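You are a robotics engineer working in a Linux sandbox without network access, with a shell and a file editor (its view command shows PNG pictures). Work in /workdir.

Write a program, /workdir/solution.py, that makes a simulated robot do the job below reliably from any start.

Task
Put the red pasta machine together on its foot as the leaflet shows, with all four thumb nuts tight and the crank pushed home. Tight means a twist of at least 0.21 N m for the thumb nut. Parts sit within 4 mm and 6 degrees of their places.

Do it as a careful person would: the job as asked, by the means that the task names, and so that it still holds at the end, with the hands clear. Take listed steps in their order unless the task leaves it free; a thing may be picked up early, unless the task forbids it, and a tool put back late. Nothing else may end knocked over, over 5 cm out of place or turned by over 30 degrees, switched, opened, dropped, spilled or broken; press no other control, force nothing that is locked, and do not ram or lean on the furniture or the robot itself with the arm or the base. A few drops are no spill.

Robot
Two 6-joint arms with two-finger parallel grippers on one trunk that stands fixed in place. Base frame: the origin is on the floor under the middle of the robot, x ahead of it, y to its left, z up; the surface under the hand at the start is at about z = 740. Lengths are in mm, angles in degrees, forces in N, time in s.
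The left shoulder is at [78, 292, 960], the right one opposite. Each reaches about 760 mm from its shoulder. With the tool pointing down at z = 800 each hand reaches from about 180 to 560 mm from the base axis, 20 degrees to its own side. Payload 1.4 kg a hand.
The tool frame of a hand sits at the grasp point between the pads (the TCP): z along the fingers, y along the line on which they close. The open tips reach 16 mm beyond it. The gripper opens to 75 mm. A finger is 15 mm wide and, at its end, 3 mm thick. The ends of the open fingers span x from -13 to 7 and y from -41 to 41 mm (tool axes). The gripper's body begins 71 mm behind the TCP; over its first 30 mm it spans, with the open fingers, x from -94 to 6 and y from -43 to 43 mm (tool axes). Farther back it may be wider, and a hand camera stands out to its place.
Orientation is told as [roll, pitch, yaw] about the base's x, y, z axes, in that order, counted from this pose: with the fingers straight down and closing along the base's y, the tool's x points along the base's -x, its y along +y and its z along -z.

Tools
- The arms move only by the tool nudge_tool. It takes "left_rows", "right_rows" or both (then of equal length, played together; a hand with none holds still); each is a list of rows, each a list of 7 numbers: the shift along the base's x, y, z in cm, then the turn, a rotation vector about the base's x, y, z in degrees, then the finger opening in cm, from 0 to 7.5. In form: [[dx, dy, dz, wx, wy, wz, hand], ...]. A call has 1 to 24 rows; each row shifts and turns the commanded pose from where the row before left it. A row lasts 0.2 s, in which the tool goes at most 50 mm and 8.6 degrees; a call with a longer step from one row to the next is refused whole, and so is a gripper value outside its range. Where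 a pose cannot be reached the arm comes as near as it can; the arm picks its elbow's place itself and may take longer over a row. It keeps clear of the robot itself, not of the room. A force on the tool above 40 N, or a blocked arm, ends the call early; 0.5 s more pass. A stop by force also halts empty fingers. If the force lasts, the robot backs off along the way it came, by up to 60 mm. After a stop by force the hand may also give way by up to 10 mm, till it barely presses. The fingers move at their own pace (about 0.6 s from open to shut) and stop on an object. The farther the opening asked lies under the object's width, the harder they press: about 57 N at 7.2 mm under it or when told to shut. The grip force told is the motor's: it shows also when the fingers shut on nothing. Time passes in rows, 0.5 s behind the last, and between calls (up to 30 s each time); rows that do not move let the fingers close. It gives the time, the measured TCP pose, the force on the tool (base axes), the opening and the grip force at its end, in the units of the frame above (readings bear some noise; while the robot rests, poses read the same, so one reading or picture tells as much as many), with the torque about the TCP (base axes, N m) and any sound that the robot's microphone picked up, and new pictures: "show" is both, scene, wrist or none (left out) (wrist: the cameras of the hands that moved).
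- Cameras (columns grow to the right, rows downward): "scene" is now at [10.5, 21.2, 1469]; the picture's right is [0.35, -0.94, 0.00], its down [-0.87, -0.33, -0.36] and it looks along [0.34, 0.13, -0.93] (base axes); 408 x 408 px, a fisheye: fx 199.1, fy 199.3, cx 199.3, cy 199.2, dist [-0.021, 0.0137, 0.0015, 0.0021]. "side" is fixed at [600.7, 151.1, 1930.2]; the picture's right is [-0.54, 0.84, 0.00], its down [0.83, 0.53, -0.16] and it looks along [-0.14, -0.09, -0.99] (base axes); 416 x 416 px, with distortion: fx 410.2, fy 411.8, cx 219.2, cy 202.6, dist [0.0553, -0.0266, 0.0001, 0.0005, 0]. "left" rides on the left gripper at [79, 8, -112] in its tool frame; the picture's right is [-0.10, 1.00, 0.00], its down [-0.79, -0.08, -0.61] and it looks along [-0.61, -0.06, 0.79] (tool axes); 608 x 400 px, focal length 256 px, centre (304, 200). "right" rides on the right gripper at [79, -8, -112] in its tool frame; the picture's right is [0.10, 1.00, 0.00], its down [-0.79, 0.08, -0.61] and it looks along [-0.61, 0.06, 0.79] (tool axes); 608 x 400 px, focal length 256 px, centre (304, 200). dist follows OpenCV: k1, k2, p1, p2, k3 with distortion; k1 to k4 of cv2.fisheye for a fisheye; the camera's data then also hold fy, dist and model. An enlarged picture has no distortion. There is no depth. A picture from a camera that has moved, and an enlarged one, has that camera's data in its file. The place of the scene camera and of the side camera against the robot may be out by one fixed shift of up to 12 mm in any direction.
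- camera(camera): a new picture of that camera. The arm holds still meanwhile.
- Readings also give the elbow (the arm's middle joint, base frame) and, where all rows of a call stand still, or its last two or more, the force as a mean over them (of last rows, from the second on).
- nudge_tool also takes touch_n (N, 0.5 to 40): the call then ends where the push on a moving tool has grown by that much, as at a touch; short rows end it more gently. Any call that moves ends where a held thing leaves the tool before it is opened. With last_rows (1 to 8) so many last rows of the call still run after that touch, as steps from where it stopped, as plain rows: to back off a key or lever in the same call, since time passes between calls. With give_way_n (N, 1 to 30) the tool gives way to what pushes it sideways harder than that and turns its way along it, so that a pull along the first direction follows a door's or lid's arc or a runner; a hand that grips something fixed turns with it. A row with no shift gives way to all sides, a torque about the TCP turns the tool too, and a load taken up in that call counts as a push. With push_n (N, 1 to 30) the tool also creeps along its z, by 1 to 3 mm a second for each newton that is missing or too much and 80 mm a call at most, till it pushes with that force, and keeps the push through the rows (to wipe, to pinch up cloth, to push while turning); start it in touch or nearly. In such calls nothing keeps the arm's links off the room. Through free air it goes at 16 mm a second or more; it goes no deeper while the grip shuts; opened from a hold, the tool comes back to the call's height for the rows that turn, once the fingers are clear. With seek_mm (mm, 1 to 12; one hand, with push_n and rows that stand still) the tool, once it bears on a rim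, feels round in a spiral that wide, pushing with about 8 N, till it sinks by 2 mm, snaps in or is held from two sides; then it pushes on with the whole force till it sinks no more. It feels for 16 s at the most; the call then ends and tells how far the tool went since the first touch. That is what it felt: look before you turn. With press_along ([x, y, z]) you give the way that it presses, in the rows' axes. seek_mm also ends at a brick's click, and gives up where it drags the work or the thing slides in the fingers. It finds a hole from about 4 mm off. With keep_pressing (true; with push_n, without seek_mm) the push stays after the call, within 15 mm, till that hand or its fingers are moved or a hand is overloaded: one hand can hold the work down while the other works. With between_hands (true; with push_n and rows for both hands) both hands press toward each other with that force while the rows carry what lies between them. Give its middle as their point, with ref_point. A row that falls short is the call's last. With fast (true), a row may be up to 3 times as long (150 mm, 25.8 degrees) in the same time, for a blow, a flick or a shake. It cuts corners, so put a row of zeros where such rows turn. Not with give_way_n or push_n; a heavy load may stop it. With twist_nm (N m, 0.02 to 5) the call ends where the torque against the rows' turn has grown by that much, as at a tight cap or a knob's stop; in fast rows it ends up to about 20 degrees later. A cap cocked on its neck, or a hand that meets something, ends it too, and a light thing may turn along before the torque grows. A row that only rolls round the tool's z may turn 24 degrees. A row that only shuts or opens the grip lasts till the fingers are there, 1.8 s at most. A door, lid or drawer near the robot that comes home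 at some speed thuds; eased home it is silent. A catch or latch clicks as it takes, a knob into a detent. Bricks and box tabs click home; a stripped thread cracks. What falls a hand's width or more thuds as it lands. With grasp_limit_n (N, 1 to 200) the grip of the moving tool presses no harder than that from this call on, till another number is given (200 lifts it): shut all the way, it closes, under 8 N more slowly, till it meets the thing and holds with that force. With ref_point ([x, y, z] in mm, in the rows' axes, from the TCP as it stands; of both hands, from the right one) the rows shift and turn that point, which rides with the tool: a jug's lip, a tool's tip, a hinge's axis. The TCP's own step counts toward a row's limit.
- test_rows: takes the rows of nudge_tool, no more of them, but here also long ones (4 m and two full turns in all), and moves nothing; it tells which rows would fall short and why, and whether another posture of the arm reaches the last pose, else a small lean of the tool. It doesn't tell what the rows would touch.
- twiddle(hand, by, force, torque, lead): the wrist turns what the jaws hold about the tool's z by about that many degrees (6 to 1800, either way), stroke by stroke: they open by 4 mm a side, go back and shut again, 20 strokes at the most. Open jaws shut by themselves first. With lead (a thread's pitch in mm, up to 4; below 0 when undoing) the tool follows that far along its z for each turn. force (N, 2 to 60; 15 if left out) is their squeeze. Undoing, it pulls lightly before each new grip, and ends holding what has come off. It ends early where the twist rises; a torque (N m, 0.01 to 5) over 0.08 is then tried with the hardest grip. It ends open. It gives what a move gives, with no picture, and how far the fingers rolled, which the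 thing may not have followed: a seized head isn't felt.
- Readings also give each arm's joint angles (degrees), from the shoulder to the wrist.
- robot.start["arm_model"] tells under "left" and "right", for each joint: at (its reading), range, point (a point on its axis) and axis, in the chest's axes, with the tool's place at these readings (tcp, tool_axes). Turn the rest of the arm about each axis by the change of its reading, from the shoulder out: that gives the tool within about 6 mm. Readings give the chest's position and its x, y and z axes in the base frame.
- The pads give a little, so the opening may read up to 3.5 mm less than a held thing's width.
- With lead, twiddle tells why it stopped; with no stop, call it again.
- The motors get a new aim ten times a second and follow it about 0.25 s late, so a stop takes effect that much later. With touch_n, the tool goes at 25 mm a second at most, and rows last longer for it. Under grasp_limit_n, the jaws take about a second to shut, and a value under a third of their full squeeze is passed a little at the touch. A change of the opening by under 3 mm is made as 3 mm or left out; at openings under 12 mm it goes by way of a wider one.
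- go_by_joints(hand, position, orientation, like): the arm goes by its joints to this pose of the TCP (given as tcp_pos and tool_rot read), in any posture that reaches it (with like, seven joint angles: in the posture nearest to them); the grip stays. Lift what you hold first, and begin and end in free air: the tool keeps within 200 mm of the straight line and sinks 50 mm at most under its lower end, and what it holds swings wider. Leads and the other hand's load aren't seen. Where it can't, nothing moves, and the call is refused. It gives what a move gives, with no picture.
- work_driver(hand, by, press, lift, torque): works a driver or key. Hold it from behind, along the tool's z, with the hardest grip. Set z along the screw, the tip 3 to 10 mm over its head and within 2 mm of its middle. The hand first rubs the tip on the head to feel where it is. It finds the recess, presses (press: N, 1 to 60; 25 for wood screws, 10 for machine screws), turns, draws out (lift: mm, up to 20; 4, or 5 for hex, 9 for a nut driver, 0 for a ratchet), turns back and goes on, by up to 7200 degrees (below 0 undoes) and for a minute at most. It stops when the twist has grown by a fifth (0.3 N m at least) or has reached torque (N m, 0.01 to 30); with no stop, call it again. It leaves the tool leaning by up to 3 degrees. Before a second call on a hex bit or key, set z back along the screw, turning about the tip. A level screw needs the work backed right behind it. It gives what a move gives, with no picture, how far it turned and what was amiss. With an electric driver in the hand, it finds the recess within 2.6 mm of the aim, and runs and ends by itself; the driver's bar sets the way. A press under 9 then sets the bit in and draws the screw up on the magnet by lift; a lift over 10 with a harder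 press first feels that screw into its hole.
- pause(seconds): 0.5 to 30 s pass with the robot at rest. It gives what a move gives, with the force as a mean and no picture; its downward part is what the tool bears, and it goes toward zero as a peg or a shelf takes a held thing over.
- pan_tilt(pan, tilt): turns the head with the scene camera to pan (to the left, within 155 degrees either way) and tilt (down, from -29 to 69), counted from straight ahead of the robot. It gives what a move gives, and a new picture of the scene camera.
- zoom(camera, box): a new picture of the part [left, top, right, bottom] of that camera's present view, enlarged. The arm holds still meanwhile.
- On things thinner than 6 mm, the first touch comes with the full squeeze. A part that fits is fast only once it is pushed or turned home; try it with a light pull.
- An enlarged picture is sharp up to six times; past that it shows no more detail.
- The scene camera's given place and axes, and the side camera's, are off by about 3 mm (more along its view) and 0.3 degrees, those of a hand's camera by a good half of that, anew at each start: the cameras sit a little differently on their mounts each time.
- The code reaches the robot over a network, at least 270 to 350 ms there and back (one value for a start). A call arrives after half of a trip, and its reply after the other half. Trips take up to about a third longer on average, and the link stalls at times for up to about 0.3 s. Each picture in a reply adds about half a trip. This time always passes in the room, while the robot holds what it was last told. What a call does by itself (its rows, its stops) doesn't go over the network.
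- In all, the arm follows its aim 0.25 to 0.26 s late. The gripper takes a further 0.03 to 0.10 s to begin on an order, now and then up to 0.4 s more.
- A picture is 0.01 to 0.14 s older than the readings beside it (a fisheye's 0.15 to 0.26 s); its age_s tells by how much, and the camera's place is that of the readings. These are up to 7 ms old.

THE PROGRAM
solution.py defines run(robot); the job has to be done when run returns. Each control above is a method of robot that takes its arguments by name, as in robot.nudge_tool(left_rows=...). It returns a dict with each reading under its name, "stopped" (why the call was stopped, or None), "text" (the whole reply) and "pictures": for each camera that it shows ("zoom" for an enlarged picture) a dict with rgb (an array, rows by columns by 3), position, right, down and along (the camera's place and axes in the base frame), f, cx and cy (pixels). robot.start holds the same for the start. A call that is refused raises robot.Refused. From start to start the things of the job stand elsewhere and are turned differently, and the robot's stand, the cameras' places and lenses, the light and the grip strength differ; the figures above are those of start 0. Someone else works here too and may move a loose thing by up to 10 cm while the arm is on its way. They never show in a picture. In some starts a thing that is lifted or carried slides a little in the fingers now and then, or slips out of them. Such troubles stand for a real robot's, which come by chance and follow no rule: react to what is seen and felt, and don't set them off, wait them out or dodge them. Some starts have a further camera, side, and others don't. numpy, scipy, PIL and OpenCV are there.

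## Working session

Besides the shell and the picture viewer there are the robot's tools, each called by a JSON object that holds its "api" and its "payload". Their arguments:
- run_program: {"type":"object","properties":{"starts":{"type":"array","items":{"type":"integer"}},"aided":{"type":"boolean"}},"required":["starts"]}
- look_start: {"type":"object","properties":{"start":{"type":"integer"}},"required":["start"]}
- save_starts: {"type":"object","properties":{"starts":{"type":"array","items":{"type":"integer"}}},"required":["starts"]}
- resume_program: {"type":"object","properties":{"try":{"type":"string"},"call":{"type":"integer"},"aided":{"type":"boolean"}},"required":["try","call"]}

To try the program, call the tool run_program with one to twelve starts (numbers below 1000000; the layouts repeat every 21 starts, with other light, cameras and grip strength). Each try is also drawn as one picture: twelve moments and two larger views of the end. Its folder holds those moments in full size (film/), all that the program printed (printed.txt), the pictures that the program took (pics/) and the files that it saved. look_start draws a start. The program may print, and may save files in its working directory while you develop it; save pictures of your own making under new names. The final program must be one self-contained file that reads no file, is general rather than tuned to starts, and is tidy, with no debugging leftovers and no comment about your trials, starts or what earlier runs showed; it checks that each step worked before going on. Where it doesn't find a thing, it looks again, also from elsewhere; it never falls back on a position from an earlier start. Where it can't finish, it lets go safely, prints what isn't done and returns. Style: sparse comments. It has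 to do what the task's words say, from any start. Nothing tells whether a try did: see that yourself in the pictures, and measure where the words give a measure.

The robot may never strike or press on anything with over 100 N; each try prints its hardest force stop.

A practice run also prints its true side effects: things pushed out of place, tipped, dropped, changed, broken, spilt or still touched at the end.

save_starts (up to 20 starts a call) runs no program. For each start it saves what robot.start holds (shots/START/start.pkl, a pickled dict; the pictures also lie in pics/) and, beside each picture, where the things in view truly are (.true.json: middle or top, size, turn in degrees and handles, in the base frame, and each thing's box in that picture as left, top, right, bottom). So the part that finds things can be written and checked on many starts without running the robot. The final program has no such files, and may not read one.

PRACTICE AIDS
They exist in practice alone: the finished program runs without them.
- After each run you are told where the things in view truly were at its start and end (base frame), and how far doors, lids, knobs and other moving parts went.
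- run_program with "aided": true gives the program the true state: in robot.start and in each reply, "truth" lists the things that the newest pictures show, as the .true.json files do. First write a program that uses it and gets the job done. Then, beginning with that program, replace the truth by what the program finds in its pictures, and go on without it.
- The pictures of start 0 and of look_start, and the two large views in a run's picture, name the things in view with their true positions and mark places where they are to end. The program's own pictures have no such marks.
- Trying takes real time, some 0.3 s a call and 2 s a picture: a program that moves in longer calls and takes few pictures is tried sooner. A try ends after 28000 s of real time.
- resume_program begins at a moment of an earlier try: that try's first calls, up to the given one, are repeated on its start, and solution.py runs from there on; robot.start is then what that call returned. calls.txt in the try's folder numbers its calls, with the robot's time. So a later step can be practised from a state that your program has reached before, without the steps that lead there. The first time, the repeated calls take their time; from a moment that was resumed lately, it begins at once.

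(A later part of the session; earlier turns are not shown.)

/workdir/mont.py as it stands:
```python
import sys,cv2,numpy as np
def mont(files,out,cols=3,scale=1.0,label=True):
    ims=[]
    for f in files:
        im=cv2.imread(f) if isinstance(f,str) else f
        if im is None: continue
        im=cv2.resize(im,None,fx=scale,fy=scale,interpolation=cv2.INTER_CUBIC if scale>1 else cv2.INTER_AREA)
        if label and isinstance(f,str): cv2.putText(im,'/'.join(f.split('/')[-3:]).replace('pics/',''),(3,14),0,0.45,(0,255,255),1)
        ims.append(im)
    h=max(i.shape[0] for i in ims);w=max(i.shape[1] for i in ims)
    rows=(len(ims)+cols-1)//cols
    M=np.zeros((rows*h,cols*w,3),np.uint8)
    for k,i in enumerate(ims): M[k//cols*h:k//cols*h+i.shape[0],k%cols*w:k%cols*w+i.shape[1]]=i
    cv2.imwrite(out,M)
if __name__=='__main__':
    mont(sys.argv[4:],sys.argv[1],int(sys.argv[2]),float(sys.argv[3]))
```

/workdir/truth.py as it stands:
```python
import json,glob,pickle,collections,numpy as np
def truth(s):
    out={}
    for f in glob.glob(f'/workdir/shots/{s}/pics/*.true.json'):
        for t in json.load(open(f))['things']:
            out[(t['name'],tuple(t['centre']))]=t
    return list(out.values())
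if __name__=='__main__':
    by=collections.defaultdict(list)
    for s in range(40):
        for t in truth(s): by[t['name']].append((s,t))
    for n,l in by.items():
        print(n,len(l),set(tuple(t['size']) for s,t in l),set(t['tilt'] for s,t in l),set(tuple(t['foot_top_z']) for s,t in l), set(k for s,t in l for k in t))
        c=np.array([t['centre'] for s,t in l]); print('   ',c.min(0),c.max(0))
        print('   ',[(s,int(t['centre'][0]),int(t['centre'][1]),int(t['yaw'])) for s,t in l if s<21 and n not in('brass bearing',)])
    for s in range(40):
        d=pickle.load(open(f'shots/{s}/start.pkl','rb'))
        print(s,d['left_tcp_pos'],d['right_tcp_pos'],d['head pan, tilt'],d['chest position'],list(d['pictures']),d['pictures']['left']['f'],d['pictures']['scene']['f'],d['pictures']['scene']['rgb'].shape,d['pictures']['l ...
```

```bash
cd /workdir; cat src/i_hands.py; cat dev.py x1.py x2.py mk.sh lg.sh
```

```text
# ---------------------------------------------------------------- handling

WEIGHTS = {'dial frame': 3.0, 'crank frame': 3.0, 'chute': 1.0, 'scraper': 0.1, 'bearing': 0.2, 'roller': 1.2,
           'yoke': 0.5, 'nut': 0.1, 'hopper': 0.5, 'crank': 0.5}
NUT_OPENING = 46.0


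class Hands:
    """Fetches parts, carries them and sets them down or in."""

    def __init__(self, arms, bench, eyes, planner):
        self.arms, self.bench, self.eyes, self.planner = arms, bench, eyes, planner
        self.gauged = set()

    def travel(self, arm, goal, opening=None):
        if slack(goal) < 0:
            raise Trouble('out of reach')
        for other in self.arms:
            if other is not arm and not other.parked:
                arm.parked = True
                self.travel(other, PARK)
        opening = arm.opening if opening is None else opening
        path = [arm.q]
        for corner in self.planner.route(arm, goal, opening):
            path += arm.sweep(path[-1], corner, 30 if arm.held else 42)
            path[-1:] = [(path[-2] + 3 * corner) / 4, corner]
        arm.follow(path[1:], opening)
        arm.parked = goal is PARK or goal is ALOFT
        arm.pulse_leads = {way: lead / 2 for way, lead in arm.pulse_leads.items()}
        log('  travel', arm.name, len(path), 'rows; miss', arm.q - goal, arm.tool()[:3, 3] - arm.tool(goal)[:3, 3], 'bias', arm.bias)  # DEBUG

    def gauge(self, arm):
        """Learns an arm's errors from pictures of its fingers and of the foot."""
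        if arm in self.gauged:
            return
        s, middle = arm.side, self.bench.foot.place[:3, 3]
        for k, (at, lean, yaw) in enumerate((((-115, 120, 192), 10, 10), ((-85, 90, 182), 25, -70), ((-65, 60, 192), 30, 60))):
            tool = pose(rz(-35 * s) @ ry(-lean) @ rz(yaw * s) @ DOWN, middle + np.array(at) * (1, s, 1))
            self.travel(arm, arm.joints(tool), 75)
            if k == 0:
                self.eyes.gauge_fingers(arm, self.eyes.look(arm, apply(arm.tool(), [(0, -42, 16), (0, 42, 16), (0, 0, -30)]), 8))
            self.eyes.anchor(arm, self.eyes.look(arm))
        self.gauged.add(arm)

    def pick(self, thing, move):
        """Pinches a part as planned and lifts it."""
        arm, opening = move.arm, np.clip(move.width + 2 * move.gap, 12, 75)
        self.gauge(arm)
        tool = thing.place @ move.grip
        self.travel(arm, arm.joints(shifted(tool, HOVER * way_out(tool))), opening)
        kind, was = thing.kind, thing.place
        if not self.eyes.spot(arm, thing, 5):
            raise Lost(thing)
        if thing.kind != kind or norm(offset(thing.place, was)[3:]) > 25:
            raise Trouble(f'the {kind} is not as it seemed')
        tool = thing.place @ move.grip
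        arm.follow(arm.line(shifted(tool, 14 * way_out(tool)), 10))
        self.eyes.spot(arm, thing, 2)
        tool = thing.place @ move.grip
        grazing = (apply(tool, LOWEST)[:, 2] - self.bench.floor(apply(tool, LOWEST))).min() < 3
        for height, tolerance in ((14, (4, 0.4 * move.gap, 5, 3, 4, 3)), (2 * grazing, (1.8, 0.4 * move.gap, 1.5, 3, 4, 3))):
            goal = shifted(tool, height * way_out(tool))
            if height < 14:
                arm.follow(arm.line(goal, 8), free=not grazing)
            arm.trim(goal, apply(goal, PINCH), np.kron(np.eye(2), goal[:3, :3].T) / np.c_[list(tolerance)], 2)
            log('   at', height, 'miss in tool', np.kron(np.eye(2), goal[:3, :3].T) @ offset(arm.tool(), goal))  # DEBUG
        if grazing:
            arm.press(arm.line(shifted(tool, -1.5 * UP))[-1:] * 2, [np.zeros(6)] * 2, PINCH)
            log('   grazed at', offset(arm.tool(), tool))  # DEBUG
        arm.grip(0)
        log('   width', arm.width, 'of', move.width)  # DEBUG
        if not move.rough and not -5 < arm.width - move.width < 3:
            thing.failures.append((arm, move.grip))
            self.let_go(arm, opening)
            raise Trouble(f'missed the {thing.kind}')
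        grip = inv(thing.place) @ arm.tool()
        slid = move.grip[:3, 1] @ (apply(move.grip, PINCH) - apply(grip, PINCH))
        squared = rot(np.degrees(np.cross(grip[:3, 1], move.grip[:3, 1])))
        grip = nudged(grip, np.r_[slid * move.grip[:3, 1], rotvec(squared)], apply(grip, PINCH))
        arm.held, arm.in_hand, arm.weight = thing, inv(grip), WEIGHTS[thing.kind]
        arm.follow(arm.line(shifted(arm.tool(), HOVER * way_out(arm.tool())), 12))
        if not self.eyes.gauge_load(arm, self.eyes.look(arm, apply(thing.place, thing.shape.corners), 12), 1.5):
            raise Trouble(f'the {thing.kind} is not seen in the hand')

    def let_go(self, arm, opening, height=HOVER):
        """Opens the hand and draws it back."""
        arm.held, arm.weight = None, 0.0
        arm.grip(opening)
        tool = arm.tool()
        for way in (way_out(tool), unit(way_out(tool) - tool[:3, 2]), -tool[:3, 2]):
            goal = shifted(tool, height * way)
            if slack(arm.joints(goal)) > 0:
                break
        arm.follow(arm.line(goal, 10))

    def release_opening(self, arm):
        """How wide the fingers have room to open."""
        for gap in (9, 6, 4):
            width = np.clip(arm.width + 2 * gap + 2, 12, 75)
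            tips = finger_centres(arm.tool()[None], np.array([width]))
            if self.planner.clearance(tips, np.tile(FINGER_BALLS[:, 3], 2), [arm.held], 3, False)[0] > 1:
                break
        return width

    def holding(self, arm, place):
        return place @ inv(arm.in_hand)

    def set_down(self, arm, target):
        thing = arm.held
        self.travel(arm, arm.joints(self.holding(arm, shifted(target.place, target.entry * UP))))
        self.eyes.gauge_load(arm, self.eyes.look(arm, apply(thing.place, thing.shape.corners), 12))
        self.stir(arm, target, -5, 0.5, np.zeros(7))
        for _ in range(3):
            depth = self.depth(arm, target)
            if depth > -2.5:
                break
            self.stir(arm, target, depth - 7, 0.5, np.zeros(3))
        log('   set down at', offset(thing.place, target.place))  # DEBUG
        if self.depth(arm, target) > 15:
            raise Trouble(f'the {thing.kind} does not reach the table')
        self.let_go(arm, self.release_opening(arm))
        thing.place = self.bench.rested(thing.shape, levelled(thing), thing.middle())
        thing.moves, thing.failures = thing.moves + 1, []

    def put_back(self, arm):
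        """Draws the part in the hand out of wherever it is, and sets it down on a free spot."""
        thing = arm.held
        if self.planner.clearance(apply(thing.place, thing.shape.at)[None], 0, [thing], table=False)[0] < 4:
            top = self.bench.foot.place[2, 3] + STUD_TOP + 15 - apply(thing.place, thing.shape.corners)[:, 2].min()
            arm.follow(arm.line(shifted(arm.tool(), np.clip(top, 10, 125) * UP), 8), free=False)
        spots = self.planner.spots(thing, [nearest_rest(thing), RESTS[thing.kind][0]])
        index = self.planner.best_drop(arm, thing, inv(arm.in_hand)[None], np.array([arm.width + 2]), np.zeros(1), spots, leeway=1)[2]
        if index is None:
            raise Trouble(f'there is no place to set the {thing.kind} down')
        self.set_down(arm, spots[index])

    def watch(self, arm, target, margin):
        """Sets the arm's error and the part's place in the hand right, by a picture of the part and its seat."""
        thing = arm.held
        gate = shifted(target.place, (target.entry - 18) * target.way)
        view = self.eyes.look(arm, np.vstack([apply(p, thing.shape.corners) for p in (thing.place, gate)]), margin)
        anchored = self.eyes.anchor(arm, view)
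        if not self.eyes.gauge_load(arm, view):
            raise Trouble(f'the {thing.kind} is not seen in the hand')
        return anchored

    def aim(self, arm, target, gate):
        """Lines the part up so that the shoulder alone can take it to the gate."""
        weights = np.diag(1 / np.array(GATES[arm.held.kind][1]))
        for look in range(3):
            self.watch(arm, target, 22)
            for pulses in range(3):
                step, miss = arm.correction(self.holding(arm, gate), gate[:3, 3], weights, later=[1])
                step[1] = 0 if 0.2 < step[1] < 1.3 else step[1] - 0.6
                log('    aim', offset(arm.held.place, gate), 'miss %.1f' % miss)  # DEBUG
                if miss < 1 + 0.2 * look and not step[1] or not step.any():
                    break
                arm.pulse(step)
            if pulses < 2:
                break

    def depth(self, arm, target):
        """How far the part still is from its target."""
        return (arm.held.place[:3, 3] - target.place[:3, 3]) @ target.way

    def stir(self, arm, target, depth, push, sways, oval=(1, 1)):
        """Presses the part toward a depth, while a sideways force of the given sizes goes round an oval."""
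        places = [shifted(target.place, d * target.way) for d in np.linspace(self.depth(arm, target), depth, len(sways) + 1)[1:]]
        if sways[-1] > 1.5:
            places = places[-1:] * len(places)
        first = self.bench.foot.place[:3, 0]
        axes, phases = np.array([first, np.cross(target.way, first)]), np.arange(len(sways)) * np.pi / 4
        forces = np.c_[np.cos(phases), np.sin(phases)] * oval * np.c_[sways] @ axes - push * target.way
        self.force_through(arm, places, np.c_[forces, 0 * forces])

    def force_through(self, arm, places, wrenches):
        path = arm.joints(self.holding(arm, np.array(places)))
        if slack(path).min() < -1:
            raise Trouble('out of reach')
        arm.press(path, wrenches, arm.in_hand[:3, 3])

    def sink(self, arm, target):
        """Lowers the part to its target, feeling round wherever it sticks; tells whether it has got there."""
        narrows, ovals = map(np.array, zip(*GATES[arm.held.kind][0].items()))
        narrows = narrows - norm(target.place[:3, 3] - target.seat[:3, 3])
        stuck = 0
        while stuck < 3:
            depth = self.depth(arm, target)
            if depth < 1.2 or stuck and depth < min(4, narrows[narrows > 0].min() - 2):
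                return True
            if stuck:
                stop, oval = depth - 3.5, ovals[np.argmin(np.abs(narrows - depth))]
                self.stir(arm, target, stop, 1.8, np.linspace(0.4, 1.6, 22) + 0.8 * stuck, oval)
            else:
                stop = max(*(narrows[narrows < depth + 2] - 4), depth - 28, -2.5)
                self.stir(arm, target, stop, 2.2, np.full(int((depth - stop) / 5) + 7, 1.0))
            log('   sink', stuck, 'at', offset(arm.held.place, target.place), 'stop %.1f' % stop, arm.force)  # DEBUG
            stuck = 0 if self.depth(arm, target) < stop + 1.8 else stuck + 1
        return False

    def approaches(self, arm, target):
        """The lead-ins that the arm has reach and room for, best first."""
        gate, rated = shifted(target.place, (target.entry - 14) * target.way), []
        for first, stages in lead_ins(arm.held.kind):
            tools = self.holding(arm, gate @ np.array([first] + [stage[0] for stage in stages]))
            q, cost = self.planner.strain(arm, tools, 10 * UP, 25, 1)
            if np.isfinite(cost).all():
                room = self.planner.arm_clearance(arm, q, [arm.width], [arm.held], 4).min()
                outward = gate[:3, :3] @ stages[0][1][:3] @ unit((gate[:3, 3] - self.bench.foot.place[:3, 3]) * X)
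                rated.append((cost.max() - 2 * room - 3 * outward * (arm.held.kind == 'bearing'), first, stages))
        return [(first, stages) for _, first, stages in sorted(rated, key=lambda r: r[0])[:2]] or [(np.eye(4), [])]

    def lead_in(self, arm, gate, first, stages):
        down = np.r_[-1.5 * UP, 0, 0, 0]
        places, wrenches = [gate @ shifted(first, -z * UP) for z in (-1, 1, 2.5, 2.5)], [down] * 4
        for place, wrench, rows in stages:
            start, before, step = places[-1], wrenches[-1], offset(gate @ place, places[-1])
            wrench = down + np.kron(np.eye(2), gate[:3, :3]) @ wrench
            for share in np.linspace(0, 1, rows + 1)[1:]:
                places.append(nudged(start, share * step))
                wrenches.append(before + share * (wrench - before))
        self.force_through(arm, places, wrenches)
        log('   led in to', offset(arm.held.place, gate))  # DEBUG

    def insert(self, arm, target):
        """Takes the part in the hand through its gate and down to its seat."""
        gate, ways = shifted(target.place, (target.entry - 14) * target.way), self.approaches(arm, target)
        self.travel(arm, arm.joints(self.holding(arm, shifted(gate @ ways[0][0], 14 * target.way))))
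        self.watch(arm, target, 200)
        for attempt in range(5):
            first, stages = ways[attempt // 2 % len(ways)]
            arm.follow(arm.line(self.holding(arm, shifted(gate @ first, 5 * target.way)), 6), free=not attempt)
            self.aim(arm, target, gate @ first)
            if stages:
                self.lead_in(arm, gate, first, stages)
            if self.start_nut(arm, target) if target.turned else self.sink(arm, target):
                return
            self.watch(arm, target, 22)
            log('   stuck at', offset(arm.held.place, target.place))  # DEBUG
            if self.depth(arm, target) < 2.5:
                return
        raise Trouble(f'the {arm.held.kind} does not go in')

    def start_nut(self, arm, target):
        """Feels the nut onto its stud and gives it a first turn; tells whether it has stayed on."""
        def centred():
            self.watch(arm, target, 22)
            log('   nut at', offset(arm.held.place, target.place), true_of('nut', target.place[:3, 3]))  # DEBUG
            return norm(offset(arm.held.place, target.place)[:2]) < 1.4

        self.stir(arm, target, 7, 1.8, np.full(8, 0.8))
        centred()  # DEBUG
        self.stir(arm, target, 7, 1.8, np.linspace(0.8, 2, 22))
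        if not centred():
            return False
        start = pose(rz(yaw_of(arm.held.place)), target.place[:3, 3] + (self.depth(arm, target) - 2) * UP)
        places = np.array([start @ pose(rz(-a)) for a in range(6, 180, 6)])
        q, cost = self.planner.strain(arm, self.holding(arm, places), 10 * UP, 34, 3)
        free = np.isfinite(cost)
        free[free] = self.planner.arm_clearance(arm, q[free], [arm.width + 14], [arm.held], 6) > -1
        count = int(np.cumprod(free).sum())
        log('   first stroke', count * 6)  # DEBUG
        if count:
            self.force_through(arm, places[:count], [np.r_[-1.8 * UP, 0, 0, 0]] * count)
        return centred()

    def regrip(self, arm, nut, tool):
        """Finds a nut on its stud from between the open fingers, and centres them on it at a pose told in its frame."""
        self.eyes.gauge_nut(arm, nut)
        goal = nut.place @ tool
        arm.trim(goal, apply(goal, PINCH), np.kron(np.eye(2), goal[:3, :3].T) / np.c_[[2, 3, 2, 4, 5, 20]], 2)

    def screw_down(self, nut, seat):
        """Runs a nut down its stud with a light grip that slips at the end, then tightens it with a firm one."""
        nut.place = shifted(seat, (nut.place[2, 3] - seat[2, 3]) * UP)
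        arm, tools = self.planner.stroke(nut)
        log('== screw', arm.name, 'lean', lean(tools[0]), 'range', 6 * (len(tools) - 1))  # DEBUG
        self.gauge(arm)
        self.travel(arm, arm.joints(shifted(tools[0], 24 * way_out(tools[0]))), NUT_OPENING)
        self.eyes.gauge_nut(arm, nut)
        tools, lead, height, idle = inv(nut.place) @ tools, np.zeros(6), np.inf, 0
        arm.follow(arm.line(nut.place @ tools[0], 8))
        for _ in range(90):
            self.regrip(arm, nut, tools[0])
            height, before = nut.place[2, 3] - seat[2, 3], height
            path = arm.joints(nut.place @ tools)
            log('   height %.2f' % height, true_of('nut', seat[:3, 3]))  # DEBUG
            if height < 1.2:
                arm.grip(0, 30)
                fine = [q for a, b in zip(path, path[1:]) for q in np.linspace(a, b, 3)[1:]]
                aims = [arm.rest_aim(q) + way * arm.band(q) for q, way in zip(fine, arm.leads(fine, arm.LEAST_STEP))]
                q0 = arm.tool()  # DEBUG
                tight = arm.send(aims, twist_nm=0.3)
                log('   tighten', tight, 'turned', offset(arm.tool(), q0), 'command', arm.command[:3, 3] - arm.tool()[:3, 3], arm.torque, arm.force)  # DEBUG
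                if tight:
                    self.nut_tests(arm, nut, seat)  # DEBUG
                    self.let_go(arm, NUT_OPENING, 30)
                    return
            else:
                arm.stride(path[3::3], 0, grasp_limit_n=12)
                log('   stroke lag', offset(arm.tool(), arm.tool(path[3::3][-1])), 'width', arm.width, arm.torque)  # DEBUG
            arm.stride(path[::3][-2::-1], NUT_OPENING, lead)
            lead = np.clip(lead + 0.6 * (path[0] - arm.q), -2, 2)
            log('   back', offset(arm.tool(), arm.tool(path[0])))  # DEBUG
        raise Trouble('the nut does not get tight')

    def push_home(self, crank, seat):
        """Presses the crank's hub in with the fingertips."""
        way, face = seat[:3, 1], apply(seat, (0, -14, 0))
        crank.place = seat
        arm, tool = self.planner.prod(crank, face, way)
        log('== push', arm.name, tool[:3, 2], arm.joints(tool))  # DEBUG
        self.gauge(arm)
        self.travel(arm, arm.joints(shifted(tool, -30 * way)), 30)
        self.eyes.gauge_crank(arm, crank, seat)
        arm.follow(arm.line(shifted(tool, -12 * way), 8))
        self.eyes.gauge_crank(arm, crank, seat)
        arm.grip(0)
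        for force in (6, 12, 18, 24):
            near = shifted(tool, -8 * way)
            arm.trim(near, face, np.kron(np.eye(2), seat[:3, :3].T) / np.c_[[1.5, 4, 1.5, 5, 5, 5]])
            ramp = np.r_[0, 0, np.linspace(0, force, 9), force, force, force, np.linspace(force, 0, 5)]
            arm.press(arm.joints(np.array([tool] * len(ramp))), np.outer(ramp, np.r_[way, 0, 0, 0]), (0, 0, 16))
            log('   pushed', force, offset(arm.tool(), tool), arm.force)  # DEBUG
            arm.follow(arm.line(near, 8))
            self.eyes.gauge_crank(arm, crank, seat)
        arm.follow(arm.line(shifted(tool, -40 * way), 8))


class Lost(Trouble):
    """A part is not where it was."""

    def __init__(self, thing):
        super().__init__(f'the {thing.kind} is gone')
        self.thing = thing


# ---- development harness (not part of the final program)
import os, pickle, time, traceback, json
np.set_printoptions(precision=2, suppress=True, linewidth=220)
LOG = open('log.txt', 'w')
CLOCK = {'t': 0.0, 'n': 0, 'pic': 0}
def log(*a): print('%4d %5.0f' % (CLOCK['n'], CLOCK['t']), *a, file=LOG, flush=True)
def lean(T): return round(angle(T[:3, 2], -UP))
class Done(Exception): pass
class Counted:
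    def __init__(self, robot): self._r, self.start, self.Refused = robot, robot.start, robot.Refused
    def __getattr__(self, name):
        def call(**k):
            try: r = getattr(self._r, name)(**k)
            except self.Refused as e: log('REFUSED', name, e); raise
            if CLOCK['t'] - CLOCK.setdefault('t0', CLOCK['t']) > SETUP.get('secs', 1e9): raise Done()
            CLOCK['n'] += 1; CLOCK['t'] = r.get('time_s', CLOCK['t'])
            odd = [l for l in r['text'].split('\n') if l.split(':')[0] not in KEYS and 'joints allow' not in l and 'mean force' not in l and 'truth' not in l] if name != 'zoom' else []
            if r.get('stopped') or (odd and name not in ('pan_tilt',)): log('  TEXT', r.get('stopped'), odd)
            if r.get('truth'):
                CLOCK['truth'] = r['truth']['things'] if isinstance(r['truth'], dict) else r['truth']
                with open('truth.pk', 'ab') as f: pickle.dump((CLOCK['n'], CLOCK['truth']), f)
            return r
        return call
KEYS = {h + '_' + k for h in SIDES for k in ('tcp_pos', 'tool_rot', 'contact_force', 'wrist_torque', 'gripper_width', 'grip_force', 'joint angles', 'elbow')} | {'time_s', 'chest position', 'chest axes', 'head pan, tilt', ''}
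def overlay(view, tag, sets, screens):
    os.makedirs('n', exist_ok=True); im = view.rgb[:, :, ::-1].copy()
    for bodies, col in sets:
        for p in view.edges(bodies, screens)[1]: cv2.circle(im, tuple((p * 8).astype(int)), 6, col, -1, cv2.LINE_AA, 3)
    CLOCK['pic'] += 1; cv2.putText(im, '%d %s' % (CLOCK['n'], tag), (3, 14), 0, 0.5, (0, 255, 255), 1); cv2.imwrite('n/%04d_%s.jpg' % (CLOCK['n'], tag), im)
def dump(view, tag, **k):
    os.makedirs('n', exist_ok=True)
    save('n/%04d_%s.pk' % (CLOCK['n'], tag), dict(jpg=cv2.imencode('.png', view.rgb)[1] if False else None, f=view.f, centre=view.centre, place=view.place, **k))
def note(self, view, tag, fit, bodies, screens):
    log('    ', tag, fit.twist, 'q %.2f n %d' % (fit.quality, fit.count))
    overlay(view, tag, [([(s, fit.motion @ p) for s, p in bodies], (255, 255, 0))], screens)
    dump(view, tag, bodies=bodies, screens=screens, motion=fit.motion)
def note_sighting(self, view, thing, seen, screens):
    log('     spot', [(offset(s.place, thing.place), 'agree %.2f q %.2f shown %.2f' % (s.agreement, s.quality, s.shown)) for s in seen[:1]])
    overlay(view, 'spot', [([(thing.shape, s.place)], (255, 255, 0)) for s in seen[:1]] or [([thing.body()], (0, 0, 255))], screens)
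    dump(view, 'spot', bodies=[thing.body()], screens=screens, motion=seen[0].place @ inv(thing.place) if seen else np.eye(4))
Eyes.note, Eyes.note_sighting = note, note_sighting
_send = Arm.send
def send(self, aims, *a, **k):
    q0 = self.q
    try: return _send(self, aims, *a, **k)
    finally:
        import inspect; fr = inspect.currentframe().f_back
        with open('moves.pk', 'ab') as f: pickle.dump(dict(n=CLOCK['n'], side=self.side, q0=q0, aims=np.array(aims), q=self.q, by=fr.f_code.co_name, free=fr.f_locals.get('free'), held=self.held.kind if self.held else None, in_hand=self.in_hand, force=self.force, error=self.error, torque=getattr(self, 'torque', None)), f)
Arm.send = send
def named():
    d = {('shape', k): v for k, v in SHAPES.items()}; d.update({('finger', k): v for k, v in FINGERS.items()}); d['rail', 0] = RAIL
    d.update({('class', k): v for k, v in globals().items() if isinstance(v, type) and v.__module__ == Job.__module__}); return d
def save(path, what):
    ids = {id(v): k for k, v in named().items()}
    class P(pickle.Pickler):
        def persistent_id(s, o): return ('robot', 0) if isinstance(o, Counted) else ('none', 0) if isinstance(o, Sighting) else ('dict', 0) if isinstance(o, dict) and any(isinstance(v, Grasps) for v in o.values()) else ids.get(id(o))
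    with open(path, 'wb') as f: P(f).dump(what)
def restore(path, robot=None):
    d = named(); d['robot', 0] = robot; d['none', 0] = None; d['dict', 0] = {}
    class U(pickle.Unpickler):
        def persistent_load(s, k): return d[k]
    return U(open(path, 'rb')).load()
def checkpoint(self):
    save('ck_%04d.pk' % CLOCK['n'], self); log('CHECKPOINT', len(self.to_do)); print(CLOCK['n'], CLOCK['t'], file=open('cks.txt', 'a'))
    if len(self.to_do) <= SETUP.get('until', -1): raise Done()
Job.checkpoint = checkpoint
START = int(os.getcwd().split('start')[-1].split('_')[0])
def slots(*kinds): return [s for step in STEPS for s in step if s[0] in kinds]
SETUP = json.load(open('/workdir/setup.json')) if os.path.exists('/workdir/setup.json') else {}
def run(robot):
    robot = Counted(robot); t0 = time.time()
    try:
        if robot.start['time_s'] > 0:
            import glob
            found = [l.split() + [f] for f in sorted(glob.glob('/workdir/runs/*_start%d/cks.txt' % START)) for l in open(f)]
            n, t, f = min(found[::-1], key=lambda c: abs(float(c[1]) - robot.start['time_s']))
            CLOCK['n'] = int(n); CLOCK['t'] = robot.start['time_s']; log('from', f, n, t)
            job = restore(f.replace('cks.txt', 'ck_%04d.pk' % int(n)), robot); job.__dict__.setdefault('placed', None); job.troubles = 0
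            for a in job.arms: log('resumed', a.name, solve(a.side, a.read_tool(robot.start)) - a.q)
        else:
            job = Job(robot); job.begin()
        (globals()[SETUP['call_fn']] if SETUP.get('call_fn') else Job.work)(job)
    except Done: log('DONE')
    except Exception: log(traceback.format_exc()); print(traceback.format_exc().split('\n')[-2][:100])
    try: job.checkpoint()
    except Exception: pass
    print('left', len(job.to_do), 'calls', CLOCK['n'], 'sim', round(CLOCK['t']), 'real', round(time.time() - t0))
def true_of(name, near):
    ts = [t for t in CLOCK.get('truth') or [] if name in t['name']] if isinstance(CLOCK.get('truth'), list) else []
    t = min(ts, key=lambda t: norm(np.array(t['centre']) - near), default=None)
    return t and {k: t[k] for k in ('centre', 'yaw', 'tilt') if k in t}
def nut_tests(self, arm, nut, seat):
    for over in (2, 4, 6):
        q0 = arm.tool(); goal = arm.joints(nudged(q0, np.r_[0, 0, 0, -over * UP], seat[:3, 3]))
        arm.send([arm.rest_aim(goal)] * 5); log('   over', over, 'moved', offset(arm.tool(), q0), arm.torque, arm.force)
    arm.send([arm.rest_aim(arm.q)] * 2)
Hands.nut_tests = nut_tests
def plan1(job):
    L = START % 21
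    if CLOCK['n'] < 20:
        if L == 1: job.to_do = slots('crank frame') + slots('yoke')[:1] + [('nut', (-43, -87, 94), 0)]
        if L == 4: job.to_do = slots(*FRAMES, 'scraper')
        if L == 20: job.to_do = slots('dial frame') + slots('yoke')[1:] + [('nut', (43, 87, 94), 0)]
        if L == 6: job.to_do = slots('crank frame') + slots('crank')
    job.work()
def plan2(job):
    self = job.hands; crank = job.placed; seat = job.bench.foot.place @ pose(EYE, (0, -110, 30))
    way, face = seat[:3, 1], apply(seat, (0, -14, 0))
    crank.place = seat
    arm, tool = self.planner.prod(crank, face, way)
    self.travel(arm, arm.joints(shifted(tool, -30 * way)), 30)
    self.eyes.gauge_crank(arm, crank, seat)
    arm.follow(arm.line(shifted(tool, -14 * way), 8))
    self.eyes.gauge_crank(arm, crank, seat)
    arm.grip(0)
    for mode in (0, 1):
        near = shifted(tool, -12 * way)
        arm.trim(near, face, np.kron(np.eye(2), seat[:3, :3].T) / np.c_[[1.2, 4, 1.2, 5, 5, 5]])
        arm.follow(arm.line(shifted(tool, 2 * way), 4), free=False); log('touch', offset(arm.tool(), tool), arm.force)
        self.eyes.gauge_crank(arm, crank, seat); q = arm.q; last = 0
        for force in (5, 10, 16, 22, 28, 34) if mode == 0 else ():
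            arm.send([arm.rest_aim(q, np.r_[f * way, 0, 0, 0], (0, 0, 16)) for f in list(np.linspace(last, force, 4)[1:]) + [force] * 3]); last = force
            log('   hold', force, offset(arm.tool(), tool), arm.force, arm.torque, arm.q - q)
            self.eyes.gauge_crank(arm, crank, seat)
        if mode == 0:
            arm.send([arm.rest_aim(q, np.r_[f * way, 0, 0, 0], (0, 0, 16)) for f in np.linspace(last, 0, 8)])
        else:
            r = arm.robot.nudge_tool(right_rows=[[0] * 7] * 20, push_n=28, press_along=way.tolist(), keep_pressing=True)
            r2 = dict(r); r2['stopped'] = 'x'; arm.take(r2, None); log('   builtin', offset(arm.tool(), tool), arm.force)
            self.eyes.gauge_crank(arm, crank, seat); arm.reset_command()
        arm.follow(arm.line(near, 8)); self.eyes.gauge_crank(arm, crank, seat)
#!/bin/bash
# usage: mk.sh '{"until":10}' [extra.py]
cd /workdir; echo "${1:-{\}}" > setup.json; cat src/*.py dev.py $2 > solution.py; python -c "import ast;ast.parse(open('solution.py').read())"; python -m pyflakes solution.py 2>/dev/null | grep -v 'redefinition\|imported but' | head
#!/bin/bash
# lg.sh run from to [pattern]
awk -v a=$2 -v b=$3 '$1 ~ /^[0-9]+$/ && $1>=a && $1<=b' /workdir/runs/$1/log.txt | grep -E "${4:-.}" | sed -E 's/array//g; s/ +/ /g; s/\[ /[/g; s/ \]/]/g' | cut -c1-170
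```

```bash
cd /workdir; ls v | head -100; ls runs | tail -30; cat ed.py; cat lib.py; cat t_reach.py; cat t_plan.py
```

```text
a.png
b.png
brass_bearing.png
c.png
crank.png
crank_side_frame.png
dial_side_frame.png
dough_chute.png
foot.png
hopper.png
plan.txt
scraper.png
steel_roller.png
thumb_nut.png
yoke.png
010_start6
010_start7
010_start8
010_start9
011_start15
011_start16
011_start17
011_start18
011_start20
012_start1
012_start13
012_start20
012_start4
013_start1
013_start13
013_start20
013_start4
014_start1
014_start13
014_start20
014_start4
015_start1
015_start20
015_start4
015_start6
016_start1
016_start20
016_start4
016_start6
017_start6
def sub(f,a,b,n=1):
    f='/workdir/'+(f if '/' in f or '.' in f else [x for x in __import__('glob').glob('src/%s*.py'%f,root_dir='/workdir')][0])
    s=open(f).read(); assert a in s,(f,a); open(f,'w').write(s.replace(a,b,n))
def cut(f,a,b,new):
    """replace from a up to (not including) b"""
    f='/workdir/'+(f if '/' in f or '.' in f else [x for x in __import__('glob').glob('src/%s*.py'%f,root_dir='/workdir')][0])
    s=open(f).read(); i=s.index(a); j=s.index(b,i+1) if b else len(s); open(f,'w').write(s[:i]+new+s[j:])
import glob,pickle,sys,time,os
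exec(''.join(open(f).read() for f in sorted(glob.glob('/workdir/src/*.py'))))
np.set_printoptions(precision=2,suppress=True,linewidth=200)
from truth import truth
from mont import mont
def load(p):
    d=pickle.load(open(p+'.pkl','rb'));d['rgb']=cv2.imread(p+'.png')[:,:,::-1].copy();return d
NAMES={'dial side frame':'dial frame','crank side frame':'crank frame','dough chute':'chute','steel roller':'roller','brass bearing':'bearing','thumb nut':'nut'}
def true_things(s):
    out=[]
    for t in truth(s):
        k=NAMES.get(t['name'],t['name']);R=rz(t['yaw']+(270 if k=='crank frame' else 90))
        if k=='crank':R=R@ry(-90)
        m=SHAPES[k].middle.copy()
        if 'frame' in k:m[1]=6
        th=Thing(k,pose(R,np.array(t['centre'])-R@m));th.tilt=t['tilt'];out.append(th)
    return out
def draw(v,bodies,screens=(),k=1,im=None,col=(255,255,0)):
    if im is None: im=cv2.resize(v.rgb[:,:,::-1],None,fx=k,fy=k,interpolation=cv2.INTER_CUBIC)
    for p in v.edges(bodies,screens)[1]: cv2.circle(im,tuple(((p+.5)*k*8-4).astype(int)),5,col,-1,cv2.LINE_AA,3)
    return im
class FakeRobot:
    def __init__(s,n): s.start=pickle.load(open(f'/workdir/shots/{n}/start.pkl','rb'))
KNOWN={}
def world(s):
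    T,F,table,walls=pickle.load(open(f'/workdir/sv/{s}.world','rb'));b=Bench();b.things=[Thing(k,p) for k,p in T];b.fixtures={k:Thing(k,p) for k,p in F.items()};b.table,b.walls=table,walls
    r=FakeRobot(s);P=Planner(b,[Arm(r,h) for h in SIDES]);P.known=KNOWN;return b,P
def lean(T): return round(angle(T[:3,2],-UP))
def named():
    d = {('shape', k): v for k, v in SHAPES.items()}; d.update({('finger', k): v for k, v in FINGERS.items()}); d['rail', 0] = RAIL
    d.update({('class', k): v for k, v in globals().items() if isinstance(v, type)}); return d
def restore(path, robot=None):
    d = named(); d['robot', 0] = robot; d['none', 0] = None; d['dict', 0] = {}
    class U(pickle.Unpickler):
        def persistent_load(s, k): return d[k]
    return U(open(path, 'rb')).load()
def zoomfile(run,n):
    calls=[l.split() for l in open(f'{run}/calls.txt')];zs=[int(c[0]) for c in calls if c[-1]=='zoom'];fs=sorted(glob.glob(f'{run}/pics/*_zoom.png'),key=lambda f:int(os.path.basename(f).split('_')[0]))
    return fs[zs.index(n)-(len(zs)-len(fs))]
def noted(path):
    d=restore(path);run=os.path.dirname(os.path.dirname(path));n=int(os.path.basename(path)[:4])
    d['view']=View(dict(rgb=cv2.imread(zoomfile(run,n))[:,:,::-1].copy(),f=d['f'],cx=d['centre'][0]+.5,cy=d['centre'][1]+.5),d['place']);return d
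def log(*a): print(*a)
def topdown(b,k=0.55,marks=()):
    im=np.full((int(680*k),int(1300*k),3),40,np.uint8)
    px=lambda p: np.int32(np.c_[(650-p[:,1])*k,(880-p[:,0])*k])
    pl,h=b.table; cv2.fillConvexPoly(im,px(apply(pl,[(h[0],h[1],0),(h[0],-h[1],0),(-h[0],-h[1],0),(-h[0],h[1],0)])),(80,110,80))
    col={RED:(40,40,200),BRASS:(30,190,230),BLUE:(255,90,30),BLACK:(0,0,0),WOOD:(90,140,190),PALE:(210,210,210)}
    for sh,pl in b.bodies():
        for p in sorted(sh.pieces,key=lambda p:apply(pl,p.corners)[:,2].max()): cv2.fillConvexPoly(im,cv2.convexHull(px(apply(pl,p.corners))),col[p.material])
    for s in (1,-1): cv2.circle(im,tuple(px(np.array([[60,300*s]]))[0].tolist()),int(680*k),(150,150,0),1)
    for m in marks: cv2.circle(im,tuple(px(np.array([m]))[0].tolist()),14,(255,0,255),1)
    return im
from lib import *
for s in map(int,sys.argv[1:]):
    b,P=world(s); f=b.foot.place
    out=[]
    for t in b.things:
        o=P.pickable(t)
        c=min([v[1][0] for v in o.values()],default=np.inf)
        if c>14: out.append('%s(%d,%d,%d) %.0f'%(t.kind,*t.middle()[:2],yaw_of(t.place),c))
    print(s,'foot %d %d %d'%(*f[:2,3],yaw_of(f)),'|','; '.join(out),flush=True)
from lib import *
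for s in [int(a) for a in sys.argv[1:]] or range(21):
    b,P=world(s);t0=time.time();out=[]
    for step in STEPS:
        for kind,at,yaw in step:
            if kind=='crank':continue
            goals=goals_for(kind,b.foot.place@pose(rz(yaw),at));tag='';th=None
            for it in range(4):
                ms=[(P.plan(t,goals),t) for t in ([th] if th else b.things) if t.kind==kind and not t.fitted]
                ok=[m for m in ms if m[0]]
                if not ok: th=th or ms[0][1];tag+='!!%s'%th.middle()[:2].round();break
                m,th=min(ok,key=lambda m:m[0].cost)
                tag+='%s%s%d(%d>%d)'%(m.arm.name[0].upper(),'~' if m.rough else '',m.cost,lean(th.place@m.grip),lean(m.target.place@m.grip));th.place=m.target.place;th.moves+=1
                if m.target.final:break
            th.place=b.foot.place@pose(rz(yaw),at);th.fitted=True;out.append(kind[:2]+':'+tag)
    print(s,'%.0fs'%(time.time()-t0),' '.join(out),flush=True)
```

View /workdir/start0/pics/000_scene.png

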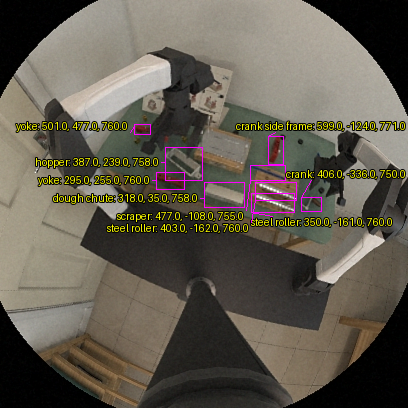

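```bash
cd /workdir; ls runs; ls runs/001_start0 runs/001_start0/pics | head -40; ls pics sv | head -60
```

```text
003_start20
004_start0
004_start1
004_start2
004_start3
004_start4
004_start5
005_start19
005_start20
006_start12
006_start18
006_start3
006_start6
007_start19
007_start3
007_start6
008_start19
008_start3
008_start6
009_start1
009_start19
009_start3
009_start4
010_start0
010_start10
010_start11
010_start12
010_start13
010_start14
010_start2
010_start5
010_start6
010_start7
010_start8
010_start9
011_start15
011_start16
011_start17
011_start18
011_start20
012_start1
012_start13
012_start20
012_start4
013_start1
013_start13
013_start20
013_start4
014_start1
014_start13
014_start20
014_start4
015_start1
015_start20
015_start4
015_start6
016_start1
016_start20
016_start4
016_start6
017_start6
pics:

sv:
0
0.pk
0.world
1
1.pk
1.world
10
10.pk
10.world
11
11.pk
11.world
12
12.pk
12.world
13
13.pk
13.world
14
14.pk
14.world
15
15.pk
15.world
16
16.pk
16.world
17
17.pk
17.world
18
18.pk
18.world
19
19.pk
19.world
2
2.pk
2.world
20
20.pk
20.world
3
3.pk
3.world
4
4.pk
4.world
5
5.pk
5.world
6
6.pk
6.world
7
7.pk
7.worldls: cannot access 'runs/001_start0': No such file or directory
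ls: cannot access 'runs/001_start0/pics': No such file or directory
```

```bash
cd /workdir; ls runs | head -20; ls runs/002_start0/pics | head -40; ls runs/002_start0
```

```text
003_start20
004_start0
004_start1
004_start2
004_start3
004_start4
004_start5
005_start19
005_start20
006_start12
006_start18
006_start3
006_start6
007_start19
007_start3
007_start6
008_start19
008_start3
008_start6
009_start1ls: cannot access 'runs/002_start0/pics': No such file or directory
ls: cannot access 'runs/002_start0': No such file or directory
```

```bash
cd /workdir; ls runs/003_start20 runs/003_start20/pics | head -40; ls sv/0; ls runs/004_start0/pics | head -50; df -h /workdir | tail -1; du -sh runs
```

```text
runs/003_start20:
calls.txt
film
film.png
pics
printed.txt
solution.py

runs/003_start20/pics:
000_left.json
000_left.png
000_right.json
000_right.png
000_scene.json
000_scene.png
000_side.json
000_side.png
001_zoom.json
001_zoom.png
002_zoom.json
002_zoom.png
003_zoom.json
003_zoom.png
004_zoom.json
004_zoom.png
005_scene.json
005_scene.png
006_zoom.json
006_zoom.png
007_zoom.json
007_zoom.png
008_zoom.json
008_zoom.png
009_zoom.json
009_zoom.png
cal_left0.pkl
cal_left0.png
cal_left1.pkl
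cal_left1.png
cal_left2.pkl
cal_left2.png
cal_right0.pkl
cal_right0.png
cal_right1.pkl
cal_right1.png
cal_right2.pkl
cal_right2.png
calls.txt
film
film.png
fingers_left.pkl
fingers_left.png
fingers_right.pkl
fingers_right.png
log.txt
pics
printed.txt
scene.pkl
scene.png
solution.py
tile00.pkl
tile00.png
tile01.pkl
tile01.png
tile02.pkl
tile02.png
tile03.pkl
tile03.png
tile10.pkl
tile10.png
tile11.pkl
tile11.png
tile12.pkl
tile12.png
tile13.pkl
tile13.png
000_left.json
000_left.png
000_right.json
000_right.png
000_scene.json
000_scene.png
000_side.json
000_side.png
004_scene.json
004_scene.png
005_zoom.json
005_zoom.png
006_zoom.json
006_zoom.png
007_zoom.json
007_zoom.png
008_zoom.json
008_zoom.png
/dev/vda        252G  3.7G   78G   5% /
1.9G	runs
```

View /workdir/start0/pics/000_left.png

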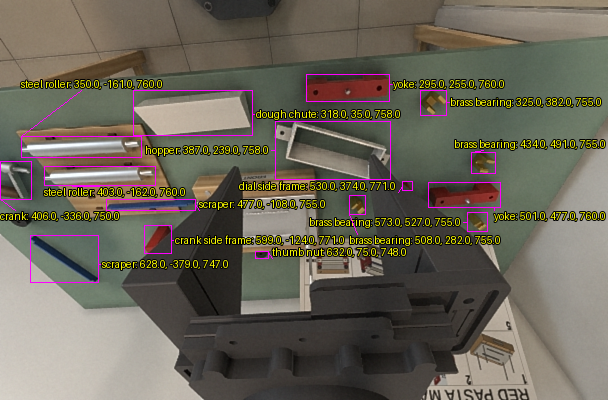

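```bash
cd /workdir; python mont.py v/a.png 3 0.8 runs/003_start20/pics/00[1-4]_zoom.png runs/003_start20/pics/00[6-9]_zoom.png runs/004_start0/tile0[01].png; sed -n 1,60p runs/003_start20/solution.py | head -40
```

```text
import numpy as np, cv2, time
def save(n,p): cv2.imwrite(n+'.png',p['rgb'][:,:,::-1])
def run(robot):
    print([m for m in dir(robot) if not m.startswith('_')])
    print(robot.start.get('truth'))
    r=robot.zoom(camera='side',box=[36,25,126,115]); print(r['text']); print({k:v for k,v in r['pictures']['zoom'].items() if k!='rgb'}, r['pictures']['zoom']['rgb'].shape)
    r=robot.zoom(camera='side',box=[120,25,210,115])
    r=robot.zoom(camera='side',box=[36,60,126,150])
    r=robot.zoom(camera='side',box=[120,60,210,150])
    r=robot.pan_tilt(pan=20,tilt=45); print(r['text'])
    r=robot.zoom(camera='scene',box=[100,100,300,300]);print({k:v for k,v in r['pictures']['zoom'].items() if k!='rgb'}, r['pictures']['zoom']['rgb'].shape)
    r=robot.zoom(camera='left',box=[152,0,456,200]);print({k:v for k,v in r['pictures']['zoom'].items() if k!='rgb'}, r['pictures']['zoom']['rgb'].shape)
    r=robot.zoom(camera='left',box=[0,0,608,400]);print({k:v for k,v in r['pictures']['zoom'].items() if k!='rgb'}, r['pictures']['zoom']['rgb'].shape)
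    r=robot.zoom(camera='left',box=[200,0,400,200]);print({k:v for k,v in r['pictures']['zoom'].items() if k!='rgb'}, r['pictures']['zoom']['rgb'].shape)
    print(r.keys())[ WARN:0@0.082] global loadsave.cpp:275 findDecoder imread_('runs/004_start0/tile0[01].png'): can't open/read file: check file path/integrity
```

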